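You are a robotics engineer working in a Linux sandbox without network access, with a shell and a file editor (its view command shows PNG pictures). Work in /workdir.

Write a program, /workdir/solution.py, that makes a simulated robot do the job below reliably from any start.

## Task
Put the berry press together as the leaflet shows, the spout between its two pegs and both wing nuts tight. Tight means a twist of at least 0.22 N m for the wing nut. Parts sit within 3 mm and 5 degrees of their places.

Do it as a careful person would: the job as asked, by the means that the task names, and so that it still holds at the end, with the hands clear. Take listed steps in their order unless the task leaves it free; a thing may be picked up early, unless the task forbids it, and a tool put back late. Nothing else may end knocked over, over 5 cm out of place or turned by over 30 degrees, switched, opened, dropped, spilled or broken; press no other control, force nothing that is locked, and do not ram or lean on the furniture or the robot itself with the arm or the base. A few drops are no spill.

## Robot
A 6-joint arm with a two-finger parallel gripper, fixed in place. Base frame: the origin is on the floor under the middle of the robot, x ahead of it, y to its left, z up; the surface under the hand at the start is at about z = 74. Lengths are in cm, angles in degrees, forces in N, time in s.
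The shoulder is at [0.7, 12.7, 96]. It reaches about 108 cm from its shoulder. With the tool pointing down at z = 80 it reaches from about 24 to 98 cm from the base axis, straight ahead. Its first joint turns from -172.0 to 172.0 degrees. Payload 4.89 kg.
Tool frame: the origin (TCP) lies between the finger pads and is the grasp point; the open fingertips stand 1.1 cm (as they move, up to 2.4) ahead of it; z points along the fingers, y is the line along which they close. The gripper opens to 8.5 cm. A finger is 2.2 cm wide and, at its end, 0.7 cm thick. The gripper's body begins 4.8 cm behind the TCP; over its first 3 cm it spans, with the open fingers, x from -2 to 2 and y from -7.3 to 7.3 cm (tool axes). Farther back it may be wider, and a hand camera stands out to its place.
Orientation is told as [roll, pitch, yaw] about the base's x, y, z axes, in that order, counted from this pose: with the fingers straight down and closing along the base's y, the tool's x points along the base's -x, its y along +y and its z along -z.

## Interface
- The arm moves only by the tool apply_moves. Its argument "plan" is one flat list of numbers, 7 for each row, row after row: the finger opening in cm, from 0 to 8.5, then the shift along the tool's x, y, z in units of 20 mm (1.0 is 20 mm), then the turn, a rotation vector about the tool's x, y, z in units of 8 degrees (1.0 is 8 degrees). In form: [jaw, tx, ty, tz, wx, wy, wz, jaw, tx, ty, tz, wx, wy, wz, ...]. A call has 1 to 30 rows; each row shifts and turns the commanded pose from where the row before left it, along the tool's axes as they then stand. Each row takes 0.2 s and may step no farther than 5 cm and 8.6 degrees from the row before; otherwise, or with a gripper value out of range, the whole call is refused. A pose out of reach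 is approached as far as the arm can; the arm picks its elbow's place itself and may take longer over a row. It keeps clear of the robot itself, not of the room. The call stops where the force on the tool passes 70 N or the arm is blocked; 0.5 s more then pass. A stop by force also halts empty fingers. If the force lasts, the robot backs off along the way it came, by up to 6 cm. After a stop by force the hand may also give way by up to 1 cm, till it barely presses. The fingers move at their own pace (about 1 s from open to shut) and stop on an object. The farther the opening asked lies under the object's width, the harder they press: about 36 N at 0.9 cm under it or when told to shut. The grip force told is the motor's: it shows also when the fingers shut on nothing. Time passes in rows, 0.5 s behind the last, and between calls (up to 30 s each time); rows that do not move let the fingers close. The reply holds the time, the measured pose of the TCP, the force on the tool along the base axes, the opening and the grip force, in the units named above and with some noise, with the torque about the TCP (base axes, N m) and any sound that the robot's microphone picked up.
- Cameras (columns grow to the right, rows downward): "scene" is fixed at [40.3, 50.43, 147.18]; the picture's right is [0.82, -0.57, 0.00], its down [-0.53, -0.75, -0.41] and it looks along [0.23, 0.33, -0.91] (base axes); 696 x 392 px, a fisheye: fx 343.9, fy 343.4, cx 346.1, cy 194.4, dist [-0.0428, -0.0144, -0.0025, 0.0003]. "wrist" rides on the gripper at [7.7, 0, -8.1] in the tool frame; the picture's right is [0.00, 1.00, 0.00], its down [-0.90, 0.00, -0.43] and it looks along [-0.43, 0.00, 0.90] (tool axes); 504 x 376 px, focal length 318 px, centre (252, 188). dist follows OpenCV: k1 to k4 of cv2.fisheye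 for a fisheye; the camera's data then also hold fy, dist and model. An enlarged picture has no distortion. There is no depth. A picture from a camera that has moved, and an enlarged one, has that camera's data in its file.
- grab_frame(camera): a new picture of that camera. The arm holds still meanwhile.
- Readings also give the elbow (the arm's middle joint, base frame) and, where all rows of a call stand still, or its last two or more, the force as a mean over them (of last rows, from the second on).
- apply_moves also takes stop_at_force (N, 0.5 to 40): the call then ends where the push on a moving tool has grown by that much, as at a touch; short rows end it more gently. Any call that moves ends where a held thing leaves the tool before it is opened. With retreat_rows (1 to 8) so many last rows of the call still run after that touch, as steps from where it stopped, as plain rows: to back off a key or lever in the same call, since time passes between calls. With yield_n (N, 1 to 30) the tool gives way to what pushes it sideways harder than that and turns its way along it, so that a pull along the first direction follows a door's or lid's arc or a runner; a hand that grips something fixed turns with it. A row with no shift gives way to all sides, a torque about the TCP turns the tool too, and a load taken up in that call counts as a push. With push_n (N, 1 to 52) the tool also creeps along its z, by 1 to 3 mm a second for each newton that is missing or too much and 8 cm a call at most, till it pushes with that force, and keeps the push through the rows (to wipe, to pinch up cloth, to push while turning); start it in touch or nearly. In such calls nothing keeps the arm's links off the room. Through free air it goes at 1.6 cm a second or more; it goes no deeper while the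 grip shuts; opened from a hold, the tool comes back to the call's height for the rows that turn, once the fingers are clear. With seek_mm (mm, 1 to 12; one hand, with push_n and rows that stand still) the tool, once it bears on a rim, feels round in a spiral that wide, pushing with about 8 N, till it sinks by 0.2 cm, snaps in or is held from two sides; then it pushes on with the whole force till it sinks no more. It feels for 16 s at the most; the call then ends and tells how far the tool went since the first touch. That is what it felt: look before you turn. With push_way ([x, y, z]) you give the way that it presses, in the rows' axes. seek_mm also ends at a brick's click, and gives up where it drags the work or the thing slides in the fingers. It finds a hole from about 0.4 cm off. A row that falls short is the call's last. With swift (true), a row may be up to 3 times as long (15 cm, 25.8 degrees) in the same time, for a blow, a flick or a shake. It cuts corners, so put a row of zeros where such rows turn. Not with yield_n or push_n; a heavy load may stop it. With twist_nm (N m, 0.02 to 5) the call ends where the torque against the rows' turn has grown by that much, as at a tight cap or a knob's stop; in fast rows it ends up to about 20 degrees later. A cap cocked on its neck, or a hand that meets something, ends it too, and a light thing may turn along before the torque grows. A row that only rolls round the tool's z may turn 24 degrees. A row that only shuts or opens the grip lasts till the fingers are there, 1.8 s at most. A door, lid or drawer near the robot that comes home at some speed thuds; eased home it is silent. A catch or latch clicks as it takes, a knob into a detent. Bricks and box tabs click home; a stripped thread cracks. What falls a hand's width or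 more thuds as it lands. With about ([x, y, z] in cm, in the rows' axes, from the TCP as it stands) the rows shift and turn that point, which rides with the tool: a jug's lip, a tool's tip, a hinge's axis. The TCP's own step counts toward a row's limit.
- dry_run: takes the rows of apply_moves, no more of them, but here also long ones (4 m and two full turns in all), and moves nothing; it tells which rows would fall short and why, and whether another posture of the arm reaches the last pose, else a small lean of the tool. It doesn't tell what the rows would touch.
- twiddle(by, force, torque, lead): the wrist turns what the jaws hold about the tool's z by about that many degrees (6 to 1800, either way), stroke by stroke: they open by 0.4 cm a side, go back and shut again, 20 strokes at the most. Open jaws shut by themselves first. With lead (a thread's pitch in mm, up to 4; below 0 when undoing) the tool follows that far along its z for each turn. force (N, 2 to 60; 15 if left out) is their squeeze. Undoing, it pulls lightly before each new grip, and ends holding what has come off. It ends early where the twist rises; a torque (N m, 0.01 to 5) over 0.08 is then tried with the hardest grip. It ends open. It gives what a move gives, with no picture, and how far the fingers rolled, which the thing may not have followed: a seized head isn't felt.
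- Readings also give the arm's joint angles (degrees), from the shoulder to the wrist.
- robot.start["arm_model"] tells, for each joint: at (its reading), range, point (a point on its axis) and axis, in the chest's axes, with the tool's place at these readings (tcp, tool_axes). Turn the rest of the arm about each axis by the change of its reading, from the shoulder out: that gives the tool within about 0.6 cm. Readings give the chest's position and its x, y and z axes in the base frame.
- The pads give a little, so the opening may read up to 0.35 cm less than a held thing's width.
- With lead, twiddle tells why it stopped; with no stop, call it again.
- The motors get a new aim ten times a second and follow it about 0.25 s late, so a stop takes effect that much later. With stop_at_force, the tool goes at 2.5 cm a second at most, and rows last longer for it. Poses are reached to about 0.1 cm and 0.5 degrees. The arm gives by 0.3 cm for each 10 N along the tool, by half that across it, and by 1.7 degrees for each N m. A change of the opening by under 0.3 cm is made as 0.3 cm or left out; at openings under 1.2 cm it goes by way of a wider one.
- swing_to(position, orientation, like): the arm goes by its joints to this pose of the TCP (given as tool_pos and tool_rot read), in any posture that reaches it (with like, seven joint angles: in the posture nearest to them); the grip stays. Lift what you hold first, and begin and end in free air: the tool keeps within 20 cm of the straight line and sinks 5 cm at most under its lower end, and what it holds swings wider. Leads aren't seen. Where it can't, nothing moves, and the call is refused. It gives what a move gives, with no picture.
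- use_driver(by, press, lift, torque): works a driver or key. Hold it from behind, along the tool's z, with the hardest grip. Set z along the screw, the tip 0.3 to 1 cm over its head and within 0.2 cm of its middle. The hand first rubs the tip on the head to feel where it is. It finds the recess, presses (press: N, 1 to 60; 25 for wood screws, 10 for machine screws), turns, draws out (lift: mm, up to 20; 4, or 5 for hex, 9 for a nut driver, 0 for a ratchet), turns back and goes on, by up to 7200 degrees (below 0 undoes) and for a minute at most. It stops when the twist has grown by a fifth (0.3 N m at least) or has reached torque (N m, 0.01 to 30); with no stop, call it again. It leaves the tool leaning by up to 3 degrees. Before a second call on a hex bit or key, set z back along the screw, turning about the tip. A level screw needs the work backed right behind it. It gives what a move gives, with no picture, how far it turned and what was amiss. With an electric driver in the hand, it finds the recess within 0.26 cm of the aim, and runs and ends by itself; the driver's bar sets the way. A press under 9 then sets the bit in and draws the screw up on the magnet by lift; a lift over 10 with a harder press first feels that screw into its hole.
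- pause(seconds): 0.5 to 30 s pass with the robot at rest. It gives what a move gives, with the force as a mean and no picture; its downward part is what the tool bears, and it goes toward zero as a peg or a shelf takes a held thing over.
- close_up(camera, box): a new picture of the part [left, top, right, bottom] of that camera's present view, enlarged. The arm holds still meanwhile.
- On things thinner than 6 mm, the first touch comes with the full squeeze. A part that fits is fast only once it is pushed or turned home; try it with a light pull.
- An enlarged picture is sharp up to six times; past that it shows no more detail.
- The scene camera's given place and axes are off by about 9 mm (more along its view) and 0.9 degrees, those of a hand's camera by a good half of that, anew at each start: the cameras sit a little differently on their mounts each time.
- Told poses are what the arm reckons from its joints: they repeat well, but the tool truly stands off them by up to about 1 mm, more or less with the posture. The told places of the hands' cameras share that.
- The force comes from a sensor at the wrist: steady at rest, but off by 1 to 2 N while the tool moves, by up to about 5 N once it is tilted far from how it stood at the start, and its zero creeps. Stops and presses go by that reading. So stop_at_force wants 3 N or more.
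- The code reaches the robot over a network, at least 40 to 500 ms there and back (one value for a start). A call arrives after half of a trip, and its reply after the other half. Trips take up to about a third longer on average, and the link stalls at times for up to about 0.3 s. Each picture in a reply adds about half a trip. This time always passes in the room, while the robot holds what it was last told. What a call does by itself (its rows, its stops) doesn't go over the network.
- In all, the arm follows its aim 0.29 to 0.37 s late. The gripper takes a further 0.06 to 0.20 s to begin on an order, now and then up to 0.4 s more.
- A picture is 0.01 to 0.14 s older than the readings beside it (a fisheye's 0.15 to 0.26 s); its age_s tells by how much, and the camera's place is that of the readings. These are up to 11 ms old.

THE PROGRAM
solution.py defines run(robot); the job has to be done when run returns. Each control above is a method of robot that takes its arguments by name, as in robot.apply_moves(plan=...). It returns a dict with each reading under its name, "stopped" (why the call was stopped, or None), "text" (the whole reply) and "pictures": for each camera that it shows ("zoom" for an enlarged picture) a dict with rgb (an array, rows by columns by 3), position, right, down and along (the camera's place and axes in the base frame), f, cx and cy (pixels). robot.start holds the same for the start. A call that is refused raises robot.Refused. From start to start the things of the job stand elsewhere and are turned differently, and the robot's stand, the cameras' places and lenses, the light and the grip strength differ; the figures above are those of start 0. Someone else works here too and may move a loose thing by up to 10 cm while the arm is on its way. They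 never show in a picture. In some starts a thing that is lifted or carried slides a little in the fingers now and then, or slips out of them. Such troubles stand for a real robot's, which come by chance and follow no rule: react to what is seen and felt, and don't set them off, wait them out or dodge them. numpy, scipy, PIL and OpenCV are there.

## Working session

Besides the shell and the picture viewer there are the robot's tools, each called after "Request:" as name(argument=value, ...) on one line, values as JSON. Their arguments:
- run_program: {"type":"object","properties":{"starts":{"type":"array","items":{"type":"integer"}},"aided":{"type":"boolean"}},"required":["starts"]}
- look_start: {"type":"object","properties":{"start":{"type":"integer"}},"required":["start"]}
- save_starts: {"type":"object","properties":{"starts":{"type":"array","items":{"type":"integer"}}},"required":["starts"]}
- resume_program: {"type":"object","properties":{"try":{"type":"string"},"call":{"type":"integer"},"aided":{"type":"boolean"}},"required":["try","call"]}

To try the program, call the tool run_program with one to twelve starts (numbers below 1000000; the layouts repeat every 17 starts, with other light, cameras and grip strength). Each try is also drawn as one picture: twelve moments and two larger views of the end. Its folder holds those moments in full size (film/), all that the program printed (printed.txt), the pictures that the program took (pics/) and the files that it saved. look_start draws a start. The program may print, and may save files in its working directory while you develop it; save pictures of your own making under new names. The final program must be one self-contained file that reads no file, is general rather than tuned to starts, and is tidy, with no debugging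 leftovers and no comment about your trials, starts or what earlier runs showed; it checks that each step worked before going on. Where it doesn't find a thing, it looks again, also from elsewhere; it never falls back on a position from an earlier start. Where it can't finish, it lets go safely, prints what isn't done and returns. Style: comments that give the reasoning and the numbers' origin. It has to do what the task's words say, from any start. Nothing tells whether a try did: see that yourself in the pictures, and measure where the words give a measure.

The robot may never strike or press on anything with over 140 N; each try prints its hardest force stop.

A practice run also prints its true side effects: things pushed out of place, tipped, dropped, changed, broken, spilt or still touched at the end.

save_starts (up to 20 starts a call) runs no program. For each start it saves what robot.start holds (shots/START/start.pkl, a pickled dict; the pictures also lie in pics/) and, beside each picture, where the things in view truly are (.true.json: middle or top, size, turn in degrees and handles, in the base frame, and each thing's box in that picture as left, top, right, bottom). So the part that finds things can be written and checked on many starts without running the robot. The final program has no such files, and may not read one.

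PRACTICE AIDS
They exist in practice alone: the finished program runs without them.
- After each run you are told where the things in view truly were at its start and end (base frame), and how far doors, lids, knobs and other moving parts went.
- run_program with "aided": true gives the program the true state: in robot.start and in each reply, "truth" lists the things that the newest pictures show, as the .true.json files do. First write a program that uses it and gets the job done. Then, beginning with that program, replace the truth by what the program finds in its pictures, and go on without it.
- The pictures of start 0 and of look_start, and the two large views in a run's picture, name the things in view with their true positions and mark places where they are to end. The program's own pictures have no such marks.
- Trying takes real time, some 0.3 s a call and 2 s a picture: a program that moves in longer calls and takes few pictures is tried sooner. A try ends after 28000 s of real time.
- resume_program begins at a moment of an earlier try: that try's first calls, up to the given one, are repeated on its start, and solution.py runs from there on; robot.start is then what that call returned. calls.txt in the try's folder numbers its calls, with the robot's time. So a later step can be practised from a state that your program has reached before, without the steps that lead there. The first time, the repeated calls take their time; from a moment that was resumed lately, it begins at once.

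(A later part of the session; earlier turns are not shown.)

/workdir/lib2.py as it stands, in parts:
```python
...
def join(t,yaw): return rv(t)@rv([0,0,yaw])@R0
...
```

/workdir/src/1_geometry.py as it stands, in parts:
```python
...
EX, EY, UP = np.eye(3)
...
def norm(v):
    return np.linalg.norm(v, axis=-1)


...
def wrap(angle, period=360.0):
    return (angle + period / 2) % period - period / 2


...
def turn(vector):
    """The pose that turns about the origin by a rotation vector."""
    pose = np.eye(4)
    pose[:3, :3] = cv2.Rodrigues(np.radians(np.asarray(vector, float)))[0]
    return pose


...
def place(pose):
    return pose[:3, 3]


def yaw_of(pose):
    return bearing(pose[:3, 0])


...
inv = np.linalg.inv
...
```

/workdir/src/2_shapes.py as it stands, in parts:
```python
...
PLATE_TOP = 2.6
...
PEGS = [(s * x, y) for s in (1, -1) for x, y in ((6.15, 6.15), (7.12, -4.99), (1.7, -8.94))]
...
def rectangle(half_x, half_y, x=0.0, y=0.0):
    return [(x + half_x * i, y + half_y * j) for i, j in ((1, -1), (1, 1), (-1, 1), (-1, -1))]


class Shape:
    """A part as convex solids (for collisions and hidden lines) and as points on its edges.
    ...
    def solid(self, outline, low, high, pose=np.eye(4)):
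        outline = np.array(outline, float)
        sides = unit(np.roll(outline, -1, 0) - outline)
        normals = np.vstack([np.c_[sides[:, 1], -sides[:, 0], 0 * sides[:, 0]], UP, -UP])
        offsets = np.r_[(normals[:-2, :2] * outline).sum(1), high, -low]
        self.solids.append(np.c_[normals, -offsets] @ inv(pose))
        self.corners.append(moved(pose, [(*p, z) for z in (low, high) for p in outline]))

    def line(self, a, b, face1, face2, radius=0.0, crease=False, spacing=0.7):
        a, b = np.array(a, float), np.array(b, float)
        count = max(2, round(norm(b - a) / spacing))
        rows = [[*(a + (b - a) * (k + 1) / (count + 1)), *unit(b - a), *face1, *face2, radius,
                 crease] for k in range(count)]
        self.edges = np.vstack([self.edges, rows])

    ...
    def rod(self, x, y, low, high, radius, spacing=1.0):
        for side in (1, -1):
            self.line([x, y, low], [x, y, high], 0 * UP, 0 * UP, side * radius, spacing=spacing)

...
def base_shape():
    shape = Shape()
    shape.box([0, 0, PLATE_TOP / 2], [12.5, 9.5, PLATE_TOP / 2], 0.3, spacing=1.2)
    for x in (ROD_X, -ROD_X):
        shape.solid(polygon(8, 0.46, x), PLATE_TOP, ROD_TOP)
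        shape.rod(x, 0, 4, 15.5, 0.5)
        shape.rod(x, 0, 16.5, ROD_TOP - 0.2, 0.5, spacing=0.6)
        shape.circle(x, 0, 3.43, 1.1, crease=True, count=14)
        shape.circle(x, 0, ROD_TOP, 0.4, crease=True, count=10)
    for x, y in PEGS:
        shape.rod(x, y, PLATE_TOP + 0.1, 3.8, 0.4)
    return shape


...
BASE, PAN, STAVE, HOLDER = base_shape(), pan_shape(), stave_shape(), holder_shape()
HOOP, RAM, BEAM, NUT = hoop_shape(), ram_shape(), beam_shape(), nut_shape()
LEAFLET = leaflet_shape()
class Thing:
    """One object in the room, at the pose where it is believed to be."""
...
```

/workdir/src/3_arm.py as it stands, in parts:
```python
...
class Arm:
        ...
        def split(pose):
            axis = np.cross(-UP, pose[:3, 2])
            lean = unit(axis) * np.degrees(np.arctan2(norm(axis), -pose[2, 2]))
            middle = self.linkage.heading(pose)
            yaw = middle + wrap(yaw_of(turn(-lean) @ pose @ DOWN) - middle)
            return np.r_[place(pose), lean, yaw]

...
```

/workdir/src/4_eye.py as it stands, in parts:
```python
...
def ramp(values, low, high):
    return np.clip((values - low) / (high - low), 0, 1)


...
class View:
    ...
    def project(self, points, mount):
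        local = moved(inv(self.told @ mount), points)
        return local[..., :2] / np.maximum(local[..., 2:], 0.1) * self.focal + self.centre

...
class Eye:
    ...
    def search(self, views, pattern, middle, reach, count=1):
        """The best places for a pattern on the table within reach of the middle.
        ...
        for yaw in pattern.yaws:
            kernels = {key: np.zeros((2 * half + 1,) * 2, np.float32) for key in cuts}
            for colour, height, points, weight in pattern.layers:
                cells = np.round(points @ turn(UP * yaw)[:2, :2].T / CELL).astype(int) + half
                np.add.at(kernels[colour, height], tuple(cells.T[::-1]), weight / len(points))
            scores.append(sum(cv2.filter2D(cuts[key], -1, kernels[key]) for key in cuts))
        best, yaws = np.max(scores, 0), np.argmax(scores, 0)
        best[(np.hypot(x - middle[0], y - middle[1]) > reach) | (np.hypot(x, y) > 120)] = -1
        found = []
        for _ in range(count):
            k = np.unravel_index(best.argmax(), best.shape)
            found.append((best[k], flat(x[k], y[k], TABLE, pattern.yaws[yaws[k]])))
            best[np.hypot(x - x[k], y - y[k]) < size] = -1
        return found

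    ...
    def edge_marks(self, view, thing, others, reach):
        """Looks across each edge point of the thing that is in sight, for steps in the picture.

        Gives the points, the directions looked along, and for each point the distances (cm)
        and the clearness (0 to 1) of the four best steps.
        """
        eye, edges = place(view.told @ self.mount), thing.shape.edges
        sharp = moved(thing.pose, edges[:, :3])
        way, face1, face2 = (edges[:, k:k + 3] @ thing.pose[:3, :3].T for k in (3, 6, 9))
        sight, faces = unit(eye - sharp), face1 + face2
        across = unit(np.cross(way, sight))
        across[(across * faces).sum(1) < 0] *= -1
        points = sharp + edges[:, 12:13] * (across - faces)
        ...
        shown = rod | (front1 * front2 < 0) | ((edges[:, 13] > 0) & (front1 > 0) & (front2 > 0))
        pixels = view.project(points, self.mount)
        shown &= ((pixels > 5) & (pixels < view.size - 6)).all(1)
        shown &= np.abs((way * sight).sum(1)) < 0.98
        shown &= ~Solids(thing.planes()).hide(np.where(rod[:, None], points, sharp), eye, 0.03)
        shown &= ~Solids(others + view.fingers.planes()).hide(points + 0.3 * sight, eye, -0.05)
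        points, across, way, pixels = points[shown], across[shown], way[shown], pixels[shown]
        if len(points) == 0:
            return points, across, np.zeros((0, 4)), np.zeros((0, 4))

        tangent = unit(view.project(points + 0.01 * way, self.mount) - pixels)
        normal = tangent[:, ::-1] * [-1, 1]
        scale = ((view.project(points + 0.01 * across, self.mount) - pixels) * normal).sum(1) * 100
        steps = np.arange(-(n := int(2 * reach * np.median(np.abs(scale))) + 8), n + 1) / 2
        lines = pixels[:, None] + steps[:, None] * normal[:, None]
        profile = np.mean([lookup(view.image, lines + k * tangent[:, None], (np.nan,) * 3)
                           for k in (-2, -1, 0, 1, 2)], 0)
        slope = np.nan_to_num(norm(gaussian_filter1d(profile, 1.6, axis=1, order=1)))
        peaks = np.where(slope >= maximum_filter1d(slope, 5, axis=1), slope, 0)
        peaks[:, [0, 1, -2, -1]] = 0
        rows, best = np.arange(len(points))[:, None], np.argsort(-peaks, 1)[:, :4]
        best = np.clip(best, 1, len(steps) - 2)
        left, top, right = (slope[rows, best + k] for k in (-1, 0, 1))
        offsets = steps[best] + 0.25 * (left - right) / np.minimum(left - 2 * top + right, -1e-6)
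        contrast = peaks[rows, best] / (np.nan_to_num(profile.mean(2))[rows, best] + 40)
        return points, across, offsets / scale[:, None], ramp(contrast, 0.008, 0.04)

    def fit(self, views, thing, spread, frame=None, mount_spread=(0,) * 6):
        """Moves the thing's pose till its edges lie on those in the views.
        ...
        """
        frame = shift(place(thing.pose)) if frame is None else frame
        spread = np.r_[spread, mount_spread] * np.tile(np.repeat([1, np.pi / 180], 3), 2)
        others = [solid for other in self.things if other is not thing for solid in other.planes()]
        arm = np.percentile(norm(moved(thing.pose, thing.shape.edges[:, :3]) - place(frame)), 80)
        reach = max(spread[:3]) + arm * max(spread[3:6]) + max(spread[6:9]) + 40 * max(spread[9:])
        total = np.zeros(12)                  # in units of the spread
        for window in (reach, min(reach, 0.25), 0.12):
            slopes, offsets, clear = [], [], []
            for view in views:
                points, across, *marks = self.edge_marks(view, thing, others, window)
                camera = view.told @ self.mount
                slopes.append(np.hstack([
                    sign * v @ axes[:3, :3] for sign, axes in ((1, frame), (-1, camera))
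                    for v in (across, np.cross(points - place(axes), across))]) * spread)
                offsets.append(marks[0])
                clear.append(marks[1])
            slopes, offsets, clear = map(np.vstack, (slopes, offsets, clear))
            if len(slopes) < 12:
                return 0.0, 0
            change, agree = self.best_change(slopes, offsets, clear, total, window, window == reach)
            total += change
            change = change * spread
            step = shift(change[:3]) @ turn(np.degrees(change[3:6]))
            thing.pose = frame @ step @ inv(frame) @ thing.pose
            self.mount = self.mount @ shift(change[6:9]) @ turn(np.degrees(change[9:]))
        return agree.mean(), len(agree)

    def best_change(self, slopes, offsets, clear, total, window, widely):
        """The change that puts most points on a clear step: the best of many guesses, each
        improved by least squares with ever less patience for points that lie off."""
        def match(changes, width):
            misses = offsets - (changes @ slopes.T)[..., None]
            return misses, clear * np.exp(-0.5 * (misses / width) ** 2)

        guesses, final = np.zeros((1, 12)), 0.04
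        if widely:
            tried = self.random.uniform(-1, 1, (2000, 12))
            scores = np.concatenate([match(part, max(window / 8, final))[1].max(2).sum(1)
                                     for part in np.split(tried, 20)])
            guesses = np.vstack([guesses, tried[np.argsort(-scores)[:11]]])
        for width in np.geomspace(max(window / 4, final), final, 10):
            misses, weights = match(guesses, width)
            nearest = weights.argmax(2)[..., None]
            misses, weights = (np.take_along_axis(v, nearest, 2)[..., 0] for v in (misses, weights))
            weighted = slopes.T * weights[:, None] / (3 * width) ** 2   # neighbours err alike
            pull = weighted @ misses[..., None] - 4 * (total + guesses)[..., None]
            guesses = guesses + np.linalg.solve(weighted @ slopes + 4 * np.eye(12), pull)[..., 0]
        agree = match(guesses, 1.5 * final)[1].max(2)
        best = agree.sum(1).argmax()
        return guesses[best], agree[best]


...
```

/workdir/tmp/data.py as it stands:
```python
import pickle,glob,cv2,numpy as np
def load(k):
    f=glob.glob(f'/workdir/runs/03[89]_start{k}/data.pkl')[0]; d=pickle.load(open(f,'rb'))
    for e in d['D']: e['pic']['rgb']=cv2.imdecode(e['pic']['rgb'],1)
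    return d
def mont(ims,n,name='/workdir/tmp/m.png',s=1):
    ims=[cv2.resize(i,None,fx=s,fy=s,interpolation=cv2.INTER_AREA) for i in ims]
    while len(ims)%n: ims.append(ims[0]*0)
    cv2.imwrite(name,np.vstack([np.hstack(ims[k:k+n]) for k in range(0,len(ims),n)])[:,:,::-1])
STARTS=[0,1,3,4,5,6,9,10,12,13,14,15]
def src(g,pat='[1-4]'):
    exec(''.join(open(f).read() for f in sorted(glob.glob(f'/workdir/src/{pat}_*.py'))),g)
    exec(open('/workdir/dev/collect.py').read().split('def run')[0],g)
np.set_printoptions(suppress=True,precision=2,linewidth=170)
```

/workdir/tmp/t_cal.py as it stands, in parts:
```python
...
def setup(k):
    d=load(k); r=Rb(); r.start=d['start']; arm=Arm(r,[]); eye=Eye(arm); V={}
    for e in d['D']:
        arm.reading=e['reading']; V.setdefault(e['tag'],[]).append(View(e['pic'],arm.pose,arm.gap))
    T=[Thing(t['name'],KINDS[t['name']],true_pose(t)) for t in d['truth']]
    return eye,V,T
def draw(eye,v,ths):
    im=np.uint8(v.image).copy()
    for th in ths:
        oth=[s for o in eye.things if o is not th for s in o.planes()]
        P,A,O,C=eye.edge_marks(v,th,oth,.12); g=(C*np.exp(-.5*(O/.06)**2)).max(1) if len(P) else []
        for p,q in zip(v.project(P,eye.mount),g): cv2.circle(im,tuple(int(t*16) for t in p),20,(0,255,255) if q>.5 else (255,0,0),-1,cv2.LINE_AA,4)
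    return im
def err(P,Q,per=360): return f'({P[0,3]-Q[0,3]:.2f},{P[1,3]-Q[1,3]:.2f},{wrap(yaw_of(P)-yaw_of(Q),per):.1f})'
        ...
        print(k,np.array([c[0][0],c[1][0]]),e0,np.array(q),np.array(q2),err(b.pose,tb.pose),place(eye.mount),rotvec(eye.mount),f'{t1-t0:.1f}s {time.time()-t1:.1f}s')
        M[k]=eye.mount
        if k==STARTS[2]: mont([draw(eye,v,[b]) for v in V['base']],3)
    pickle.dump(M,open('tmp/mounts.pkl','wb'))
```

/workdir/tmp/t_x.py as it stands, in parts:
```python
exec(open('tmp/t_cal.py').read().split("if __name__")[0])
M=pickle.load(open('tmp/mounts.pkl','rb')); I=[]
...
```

View /workdir/tmp/m.png

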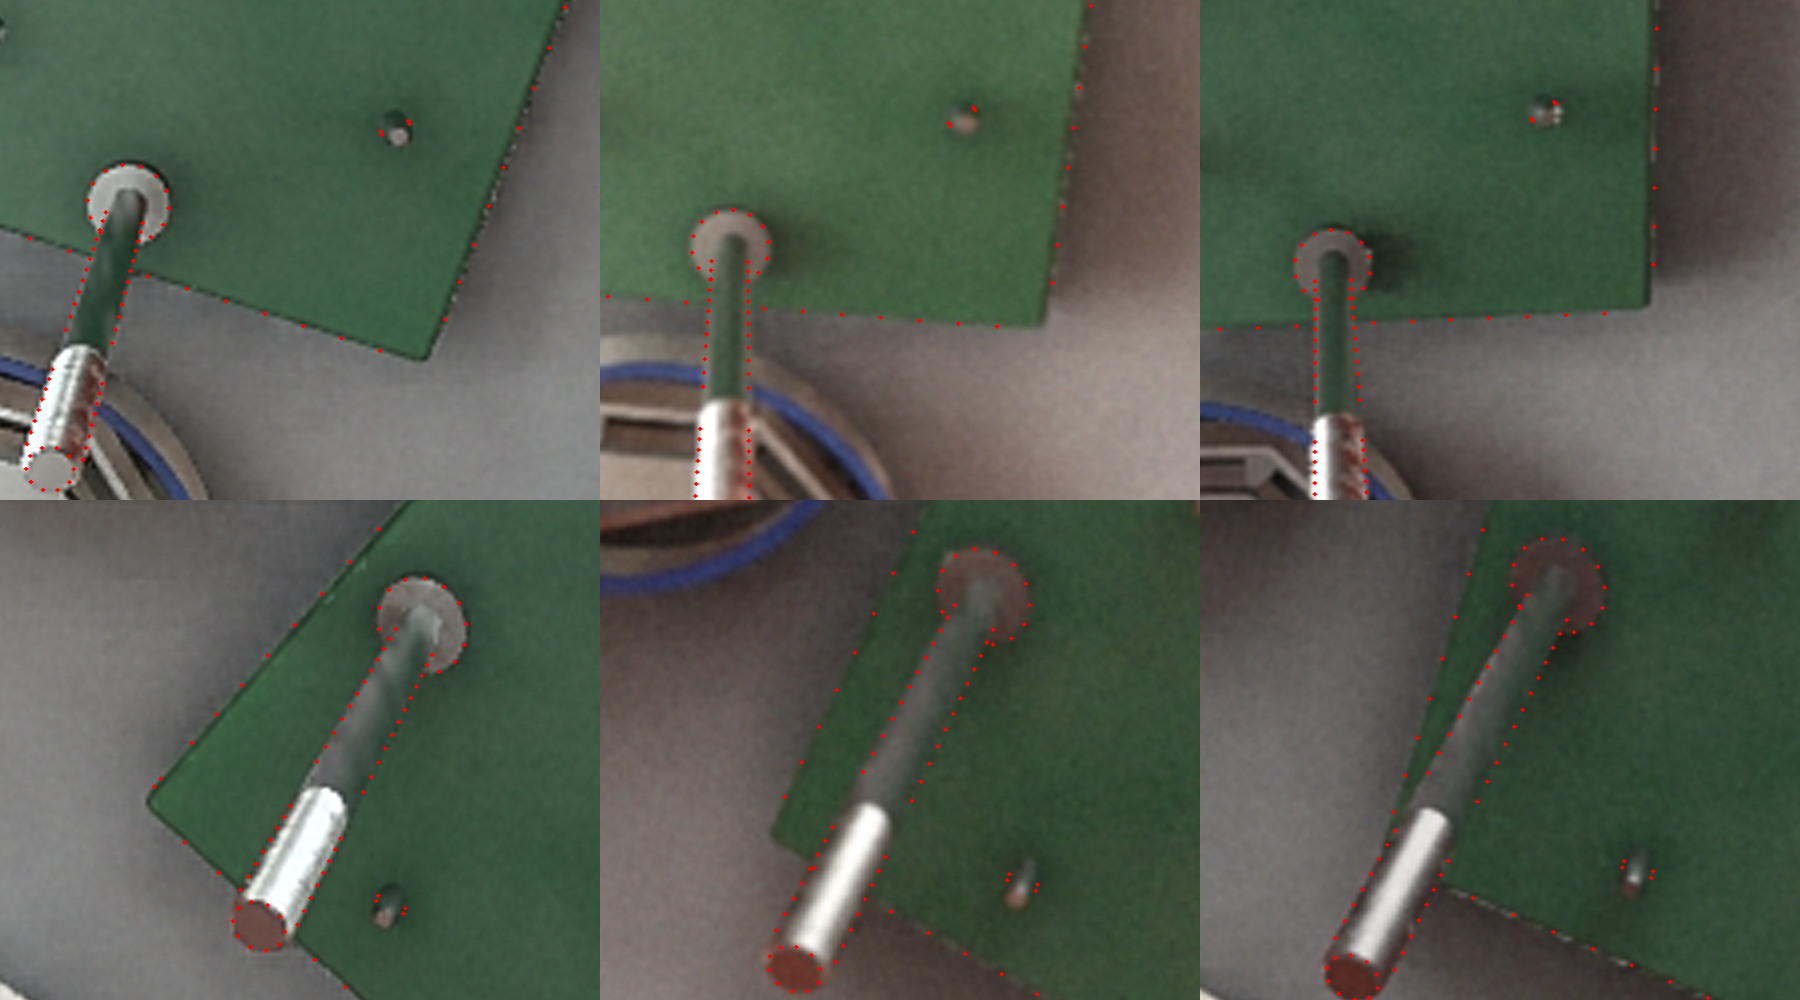

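```bash
cd /workdir && python3 - <<'E'
import re
s=open('src/4_eye.py').read()
s=s.replace('''        Gives the points, the directions looked along, and for each point the distances (cm)
        and the clearness (0 to 1) of the four best steps.''','''        Gives the points, the directions looked along, and for each point the distances (cm)
        and the clearness (0 to 1) of the four best steps, and how exact such a distance is.''')
s=s.replace("return points, across, np.zeros((0, 4)), np.zeros((0, 4))","return points, across, np.zeros((0, 4)), np.zeros((0, 4)), np.zeros((0, 1))")
s=s.replace("        return points, across, offsets / scale[:, None], ramp(contrast, 0.008, 0.04)",
"""        scale = scale[:, None]
        return (points, across, offsets / scale, ramp(contrast, 0.008, 0.04),
                np.hypot(0.03, 0.45 / scale))""")
s=s.replace("""            slopes, offsets, clear = [], [], []
""","""            found = []
""")
s=s.replace("""                slopes.append(np.hstack([
                    sign * v @ axes[:3, :3] for sign, axes in ((1, frame), (-1, camera))
                    for v in (across, np.cross(points - place(axes), across))]) * spread)
                offsets.append(marks[0])
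                clear.append(marks[1])
            slopes, offsets, clear = map(np.vstack, (slopes, offsets, clear))
            if len(slopes) < 12:
                return 0.0, 0
            change, agree = self.best_change(slopes, offsets, clear, total, window, window == reach)
""","""                slopes = [sign * v @ axes[:3, :3] for sign, axes in ((1, frame), (-1, camera))
                          for v in (across, np.cross(points - place(axes), across))]
                found.append([np.hstack(slopes) * spread, *marks])
            found = [np.vstack(column) for column in zip(*found)]
            if len(found[0]) < 12:
                return 0.0, 0
            change, agree = self.best_change(*found, total, window, window == reach)
""")
s=s.replace("def best_change(self, slopes, offsets, clear, total, window, widely):","def best_change(self, slopes, offsets, clear, exact, total, window, widely):")
s=s.replace("guesses, final = np.zeros((1, 12)), 0.04","guesses = np.zeros((1, 12))")
s=s.replace("match(part, max(window / 8, final))","match(part, np.hypot(window / 8, exact))")
s=s.replace("""        for width in np.geomspace(max(window / 4, final), final, 10):
            misses""","""        for slack in window / 4 * 0.65 ** np.arange(10):
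            width = np.hypot(slack, exact)
            misses""")
s=s.replace("weights[:, None] / (3 * width) ** 2 ","weights[:, None] / (3 * width.T) ** 2 ")
s=s.replace("match(guesses, 1.5 * final)","match(guesses, 1.5 * exact)")
open('src/4_eye.py','w').write(s)
s=open('src/2_shapes.py').read()
s=s.replace("""0.3, spacing=1.2)
""","""0.3, spacing=0.8)
    shape.edges = shape.edges[shape.edges[:, 2] > 0]     # its shadow blurs the plate's foot
""")
s=s.replace("""    for x, y in PEGS:
        shape.rod(x, y, PLATE_TOP + 0.1, 3.8, 0.4)
""","")
open('src/2_shapes.py','w').write(s)
s=open('tmp/t_cal.py').read()
s=s.replace("P,A,O,C=eye.edge_marks(v,th,oth,.12); g=(C*np.exp(-.5*(O/.06)**2))","P,A,O,C,X=eye.edge_marks(v,th,oth,.12); g=(C*np.exp(-.5*(O/X/1.5)**2))")
s=s.replace("        M[k]=eye.mount","""        M[k]=eye.mount
        S=Shape(); S.solid(rectangle(.1,.1),20,21)
        for s_ in(1,-1):
            S.line([1.1,s_*4.27,.9],[1.1,s_*4.27,-2.2],EX,-EY*s_,crease=True,spacing=.1); S.line([-1.1,s_*4.27,.9],[-1.1,s_*4.27,-2.2],-EX,-EY*s_,crease=True,spacing=.1)
            S.line([1.1,s_*4.3,1.13],[1.1,s_*4.95,1.13],EX,UP,crease=True,spacing=.05);S.line([1.1,s_*4.27,1.13],[-1.1,s_*4.27,1.13],-EY*s_,UP,crease=True,spacing=.1)
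        o=[]
        for v in V['survey'][:12:3]:
            v.fingers=Thing('',S,v.tool); p=Thing('p',S,v.tool); q=eye.fit([v],p,(.3,.3,.3,0,0,0),v.tool); o.append(np.r_[place(inv(v.tool)@p.pose),q[0]])
        print('      pads',np.median(o,0))""")
open('tmp/t_cal.py','w').write(s)
E
python3 tmp/t_cal.py
```

```text
0 [0.85 0.23] (-0.05,-0.20,1.0) [   0.86 1202.  ] [   0.85 1201.  ] (0.00,0.01,0.1) [0.15 0.62 0.53] [ 0.2  -0.19  0.06] 1.3s 0.4s
      pads [-0.03  0.01 -0.05  0.78]
1 [0.82 0.2 ] (0.20,0.70,2.0) [   0.69 1206.  ] [   0.69 1204.  ] (-0.03,-0.06,-0.0) [-0.55 -0.22  0.49] [-0.48 -0.42 -0.21] 1.2s 0.4s
      pads [ 0.02 -0.   -0.1   0.81]
3 [0.85 0.21] (-0.05,-0.55,1.0) [   0.85 1225.  ] [   0.85 1225.  ] (0.06,0.11,-0.1) [-0.13  0.57 -0.01] [ 0.16  0.41 -0.11] 1.1s 0.5s
      pads [-0.01  0.02 -0.09  0.77]
4 [0.87 0.23] (-0.15,0.55,2.0) [   0.75 1187.  ] [   0.75 1187.  ] (0.02,0.04,0.2) [-0.16  0.22 -0.29] [-0.21 -0.08 -0.19] 1.2s 0.4s
      pads [-0.03  0.04 -0.12  0.78]
5 [0.82 0.21] (-0.65,-0.90,1.0) [   0.83 1183.  ] [   0.83 1183.  ] (-0.02,0.02,0.3) [ 0.07  0.47 -0.84] [-0.49  0.56 -0.18] 1.3s 0.4s
      pads [ 0.02 -0.   -0.09  0.77]
6 [0.88 0.23] (0.30,0.95,1.0) [   0.78 1221.  ] [   0.78 1221.  ] (0.03,0.04,0.1) [-0.47 -0.18  0.19] [ 0.43 -0.29  0.31] 1.2s 0.4s
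      pads [ 0.02 -0.02 -0.08  0.8 ]
9 [0.83 0.21] (-0.10,-0.70,-2.0) [   0.78 1209.  ] [   0.78 1207.  ] (-0.10,-0.06,-0.0) [ 0.28 -0.6  -0.75] [-0.18  0.27 -0.43] 1.3s 0.4s
      pads [-0.01  0.   -0.21  0.8 ]
10 [0.88 0.22] (0.20,0.25,1.0) [   0.78 1215.  ] [   0.78 1215.  ] (-0.03,-0.06,0.3) [-0.17 -0.3  -0.33] [ 0.15 -0.19  0.24] 1.3s 0.6s
      pads [ 0.02  0.02 -0.13  0.71]
12 [0.79 0.22] (-1.30,0.40,2.0) [   0.78 1188.  ] [   0.78 1188.  ] (-0.02,0.01,0.0) [0.12 0.52 0.6 ] [-0.74 -0.1   0.04] 1.3s 0.5s
      pads [ 0.07  0.   -0.13  0.82]
13 [0.71 0.18] (0.20,-1.85,1.0) [   0.82 1205.  ] [   0.81 1206.  ] (0.01,-0.04,0.1) [0.7  0.32 0.51] [-0.29  0.76  0.4 ] 1.3s 0.5s
      pads [-0.   0.  -0.1  0.8]
14 [0.82 0.22] (-0.15,-0.20,1.0) [   0.84 1210.  ] [   0.84 1212.  ] (0.06,-0.03,0.2) [-0.08  0.04  0.97] [-0.25 -0.02 -0.33] 1.1s 0.4s
      pads [-0.03 -0.01 -0.14  0.78]
15 [0.78 0.22] (0.40,0.25,1.0) [   0.84 1207.  ] [   0.83 1206.  ] (0.07,0.07,0.0) [-0.42 -0.29  1.44] [0.18 0.52 0.  ] 1.1s 0.5s
      pads [-0.04  0.01 -0.06  0.73]
```

```bash
cd /workdir && cat > tmp/t_parts.py <<'E'
exec(open('tmp/t_cal.py').read().split("if __name__")[0])
M=pickle.load(open('tmp/mounts.pkl','rb')); I=[]
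N={'pan':(PAN,360),'hoop':(HOOP,45),'ram':(RAM,1e-3),'beam':(BEAM,180),'nut':(NUT,180),'holder':(HOLDER,180)}
for name in sys.argv[1:]:
  S,per=N[name]
  for k in STARTS:
    eye,V,T=setup(k); eye.mount=M[k]; eye.things+=[t for t in T if t.shape is not S and t.shape is not LEAFLET]
    G=eye.search(V['survey'],PATTERNS[S],[35,0],95,4 if S is NUT else 2); tr=[t for t in T if t.shape is S]
    out=f'{name} {k:2d} '+' '.join(f'{s:.2f}'+''.join(err(P,t.pose,per) for t in tr if norm(place(P)-place(t.pose))<3) for s,P in G)
    for w,z in zip(V[name+'_wide'],V[name]):
        t=min(tr,key=lambda t:norm(z.project(place(t.pose),eye.mount)-[252,188]))
        s,P=eye.search([w],PATTERNS[S],place(t.pose)+[1,1,0],4)[0]; R=[]
        for dy in(range(0,360,20) if S is PAN else [0]):
            th=Thing(name,S,P@turn(UP*dy)); q=eye.fit([z],th,(.8,.8,0,0,0,{PAN:12,NUT:25,HOOP:12,RAM:0}.get(S,5))); R.append((q,th))
        R.sort(key=lambda r:-r[0][0]); q,th=R[0]; second=[r[0][0] for r in R if abs(wrap(yaw_of(r[1].pose)-yaw_of(th.pose)))>10][:1]
        out+=f' | {s:.2f} {norm(place(P)-place(t.pose)):.1f} {q[0]:.2f}'+''.join(f'/{x:.2f}' for x in second)+err(th.pose,t.pose,per)
        if k in(1,14): I.append(draw(eye,z,[th]))
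    print(out)
mont(I,4)
E
python3 tmp/t_parts.py pan nut
```

```text
pan  0 0.70(0.02,0.03,43.0) 0.05 | 0.83 0.1 0.89/0.82(0.06,0.01,0.3) | 0.83 0.1 0.90/0.87(0.03,0.02,0.2)
pan  1 0.56(-0.05,0.03,91.0) 0.06 | 0.82 0.1 0.80/0.80(-0.00,0.00,-1.3) | 0.85 0.1 0.82/0.79(0.01,-0.01,-0.0)
pan  3 0.27(0.28,0.16,20.0) 0.04 | 0.79 0.1 0.91/0.88(0.03,0.02,0.1) | 0.81 0.1 0.87/0.78(0.02,0.02,0.1)
pan  4 0.65(0.30,0.21,92.0) 0.06 | 0.83 0.1 0.87/0.82(0.04,0.08,0.2) | 0.87 0.1 0.83/0.80(0.04,0.06,-89.8)
pan  5 0.58(0.08,0.03,45.0) 0.05 | 0.81 0.1 0.90/0.87(-0.02,0.08,0.4) | 0.81 0.1 0.89/0.85(-0.00,0.08,0.2)
pan  6 0.79(-0.07,0.13,45.0) 0.06 | 0.81 0.1 0.86/0.78(-0.04,0.03,-0.1) | 0.83 0.1 0.89/0.83(-0.02,0.02,-0.3)
pan  9 0.29(0.08,-0.15,-176.0) 0.05 | 0.66 0.1 0.87/0.82(-0.10,-0.09,-0.1)
pan 10 0.45(0.14,0.03,38.0) 0.04 | 0.83 0.1 0.89/0.83(0.02,0.02,0.5) | 0.83 0.1 0.86/0.76(0.04,0.00,0.3)
pan 12 0.46(0.25,-0.16,93.0) 0.05 | 0.79 0.1 0.87/0.78(0.06,0.02,0.1) | 0.80 0.1 0.86/0.78(0.04,-0.04,-0.2)
pan 13 0.55(-0.11,0.07,49.0) 0.05 | 0.81 0.1 0.88/0.80(0.05,0.01,0.3) | 0.82 0.1 0.87/0.84(0.03,0.01,45.3)
pan 14 0.27(0.02,-0.02,43.0) 0.04 | 0.82 0.1 0.83/0.76(0.06,0.02,-0.0)
pan 15 0.63(0.08,-0.02,45.0) 0.06 | 0.80 0.1 0.88/0.83(0.12,0.02,0.4) | 0.82 0.1 0.87/0.83(0.08,0.05,0.1)
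nut  0 0.64(0.15,-0.00,-18.0) 0.49(0.10,0.10,-3.0) 0.14 0.14 | 0.65 0.2 0.97(0.01,0.00,-0.3) | 0.71 0.2 0.94(-0.00,-0.02,-0.1) | 0.59 0.2 0.94(0.04,0.01,0.6) | 0.59 0.2 0.93(0.05,0.00,0.6)
nut  1 0.67(-0.10,0.15,-8.0) 0.46(0.05,-0.30,4.0) 0.14 0.14 | 0.56 0.2 0.90(-0.01,-0.08,0.4) | 0.61 0.2 0.96(-0.02,-0.05,0.2) | 0.54 0.2 0.48(0.03,-0.03,85.7) | 0.65 0.2 0.89(0.04,-0.00,0.4)
nut  3 0.70(-0.15,-0.00,3.0) 0.60(-0.05,0.05,13.0) 0.15 0.14 | 0.61 0.2 0.94(0.06,0.03,-0.2) | 0.62 0.2 0.94(0.09,0.02,-0.1) | 0.65 0.2 0.91(0.03,0.01,0.2)
nut  4 0.71(-0.00,0.20,5.0) 0.56(0.20,-0.00,-34.0) 0.14 0.14 | 0.57 0.2 0.94(0.08,0.10,0.4) | 0.54 0.2 0.87(0.08,0.08,0.2) | 0.57 0.2 0.56(0.05,0.08,-28.0)
nut  5 0.74(-0.15,0.05,3.0) 0.58(-0.10,-0.00,8.0) 0.15 0.14 | 0.50 0.2 0.96(-0.01,-0.01,0.9) | 0.55 0.2 0.95(-0.05,-0.01,0.8) | 0.69 0.2 0.96(-0.01,0.05,0.1) | 0.59 0.2 0.91(-0.01,0.05,0.2)
nut  6 0.79(0.05,0.05,2.0) 0.72(-0.20,0.15,1.0) 0.14 0.14 | 0.70 0.2 0.96(0.05,0.00,0.5) | 0.64 0.2 0.93(0.05,0.02,0.7) | 0.65 0.2 0.94(-0.03,0.01,-0.1) | 0.68 0.2 0.64(0.00,-0.02,8.9)
nut  9 0.68(-0.30,-0.10,9.0) 0.64(-0.35,0.20,3.0) 0.15 0.15 | 0.60 0.2 0.93(-0.10,0.01,-0.2) | 0.67 0.3 0.94(-0.14,-0.03,0.4) | 0.63 0.2 0.91(-0.10,-0.02,0.4)
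nut 10 0.66(0.05,-0.00,8.0) 0.50(0.50,-0.15,11.0) 0.18 0.15 | 0.54 0.2 0.95(-0.00,-0.02,0.3) | 0.65 0.2 0.61(0.01,-0.04,-10.4) | 0.62 0.2 0.91(0.02,-0.02,0.9) | 0.84 0.3 0.93(-0.02,-0.10,0.4)
nut 12 0.56(0.05,0.10,15.0) 0.55(0.20,-0.05,17.0) 0.14 0.14 | 0.53 0.2 0.93(0.02,0.08,-0.1) | 0.60 0.2 0.95(-0.03,0.07,-0.0) | 0.55 0.3 0.66(-0.05,-0.01,8.2) | 0.76 0.2 0.95(-0.07,0.03,-0.5)
nut 13 0.77(-0.10,0.15,-7.0) 0.58(0.20,0.05,30.0) 0.16 0.15 | 0.59 0.2 0.95(0.02,0.02,0.4) | 0.80 0.2 0.95(-0.01,0.01,0.7) | 0.78 0.2 0.93(-0.02,-0.00,0.6)
nut 14 0.71(-0.15,-0.00,7.0) 0.57(-0.00,-0.20,1.0) 0.14 0.14 | 0.60 0.2 0.96(0.07,-0.05,-0.3) | 0.70 0.2 0.95(0.06,-0.03,-0.2) | 0.76 0.2 0.93(-0.00,0.02,-0.4)
nut 15 0.70(-0.10,0.05,6.0) 0.56(-0.00,0.25,-2.0) 0.14 0.14 | 0.65 0.2 0.95(0.07,0.03,0.4) | 0.74 0.2 0.91(0.07,0.06,0.5) | 0.57 0.2 0.94(0.09,0.01,0.4) | 0.72 0.2 0.94(0.06,0.02,0.5)
```

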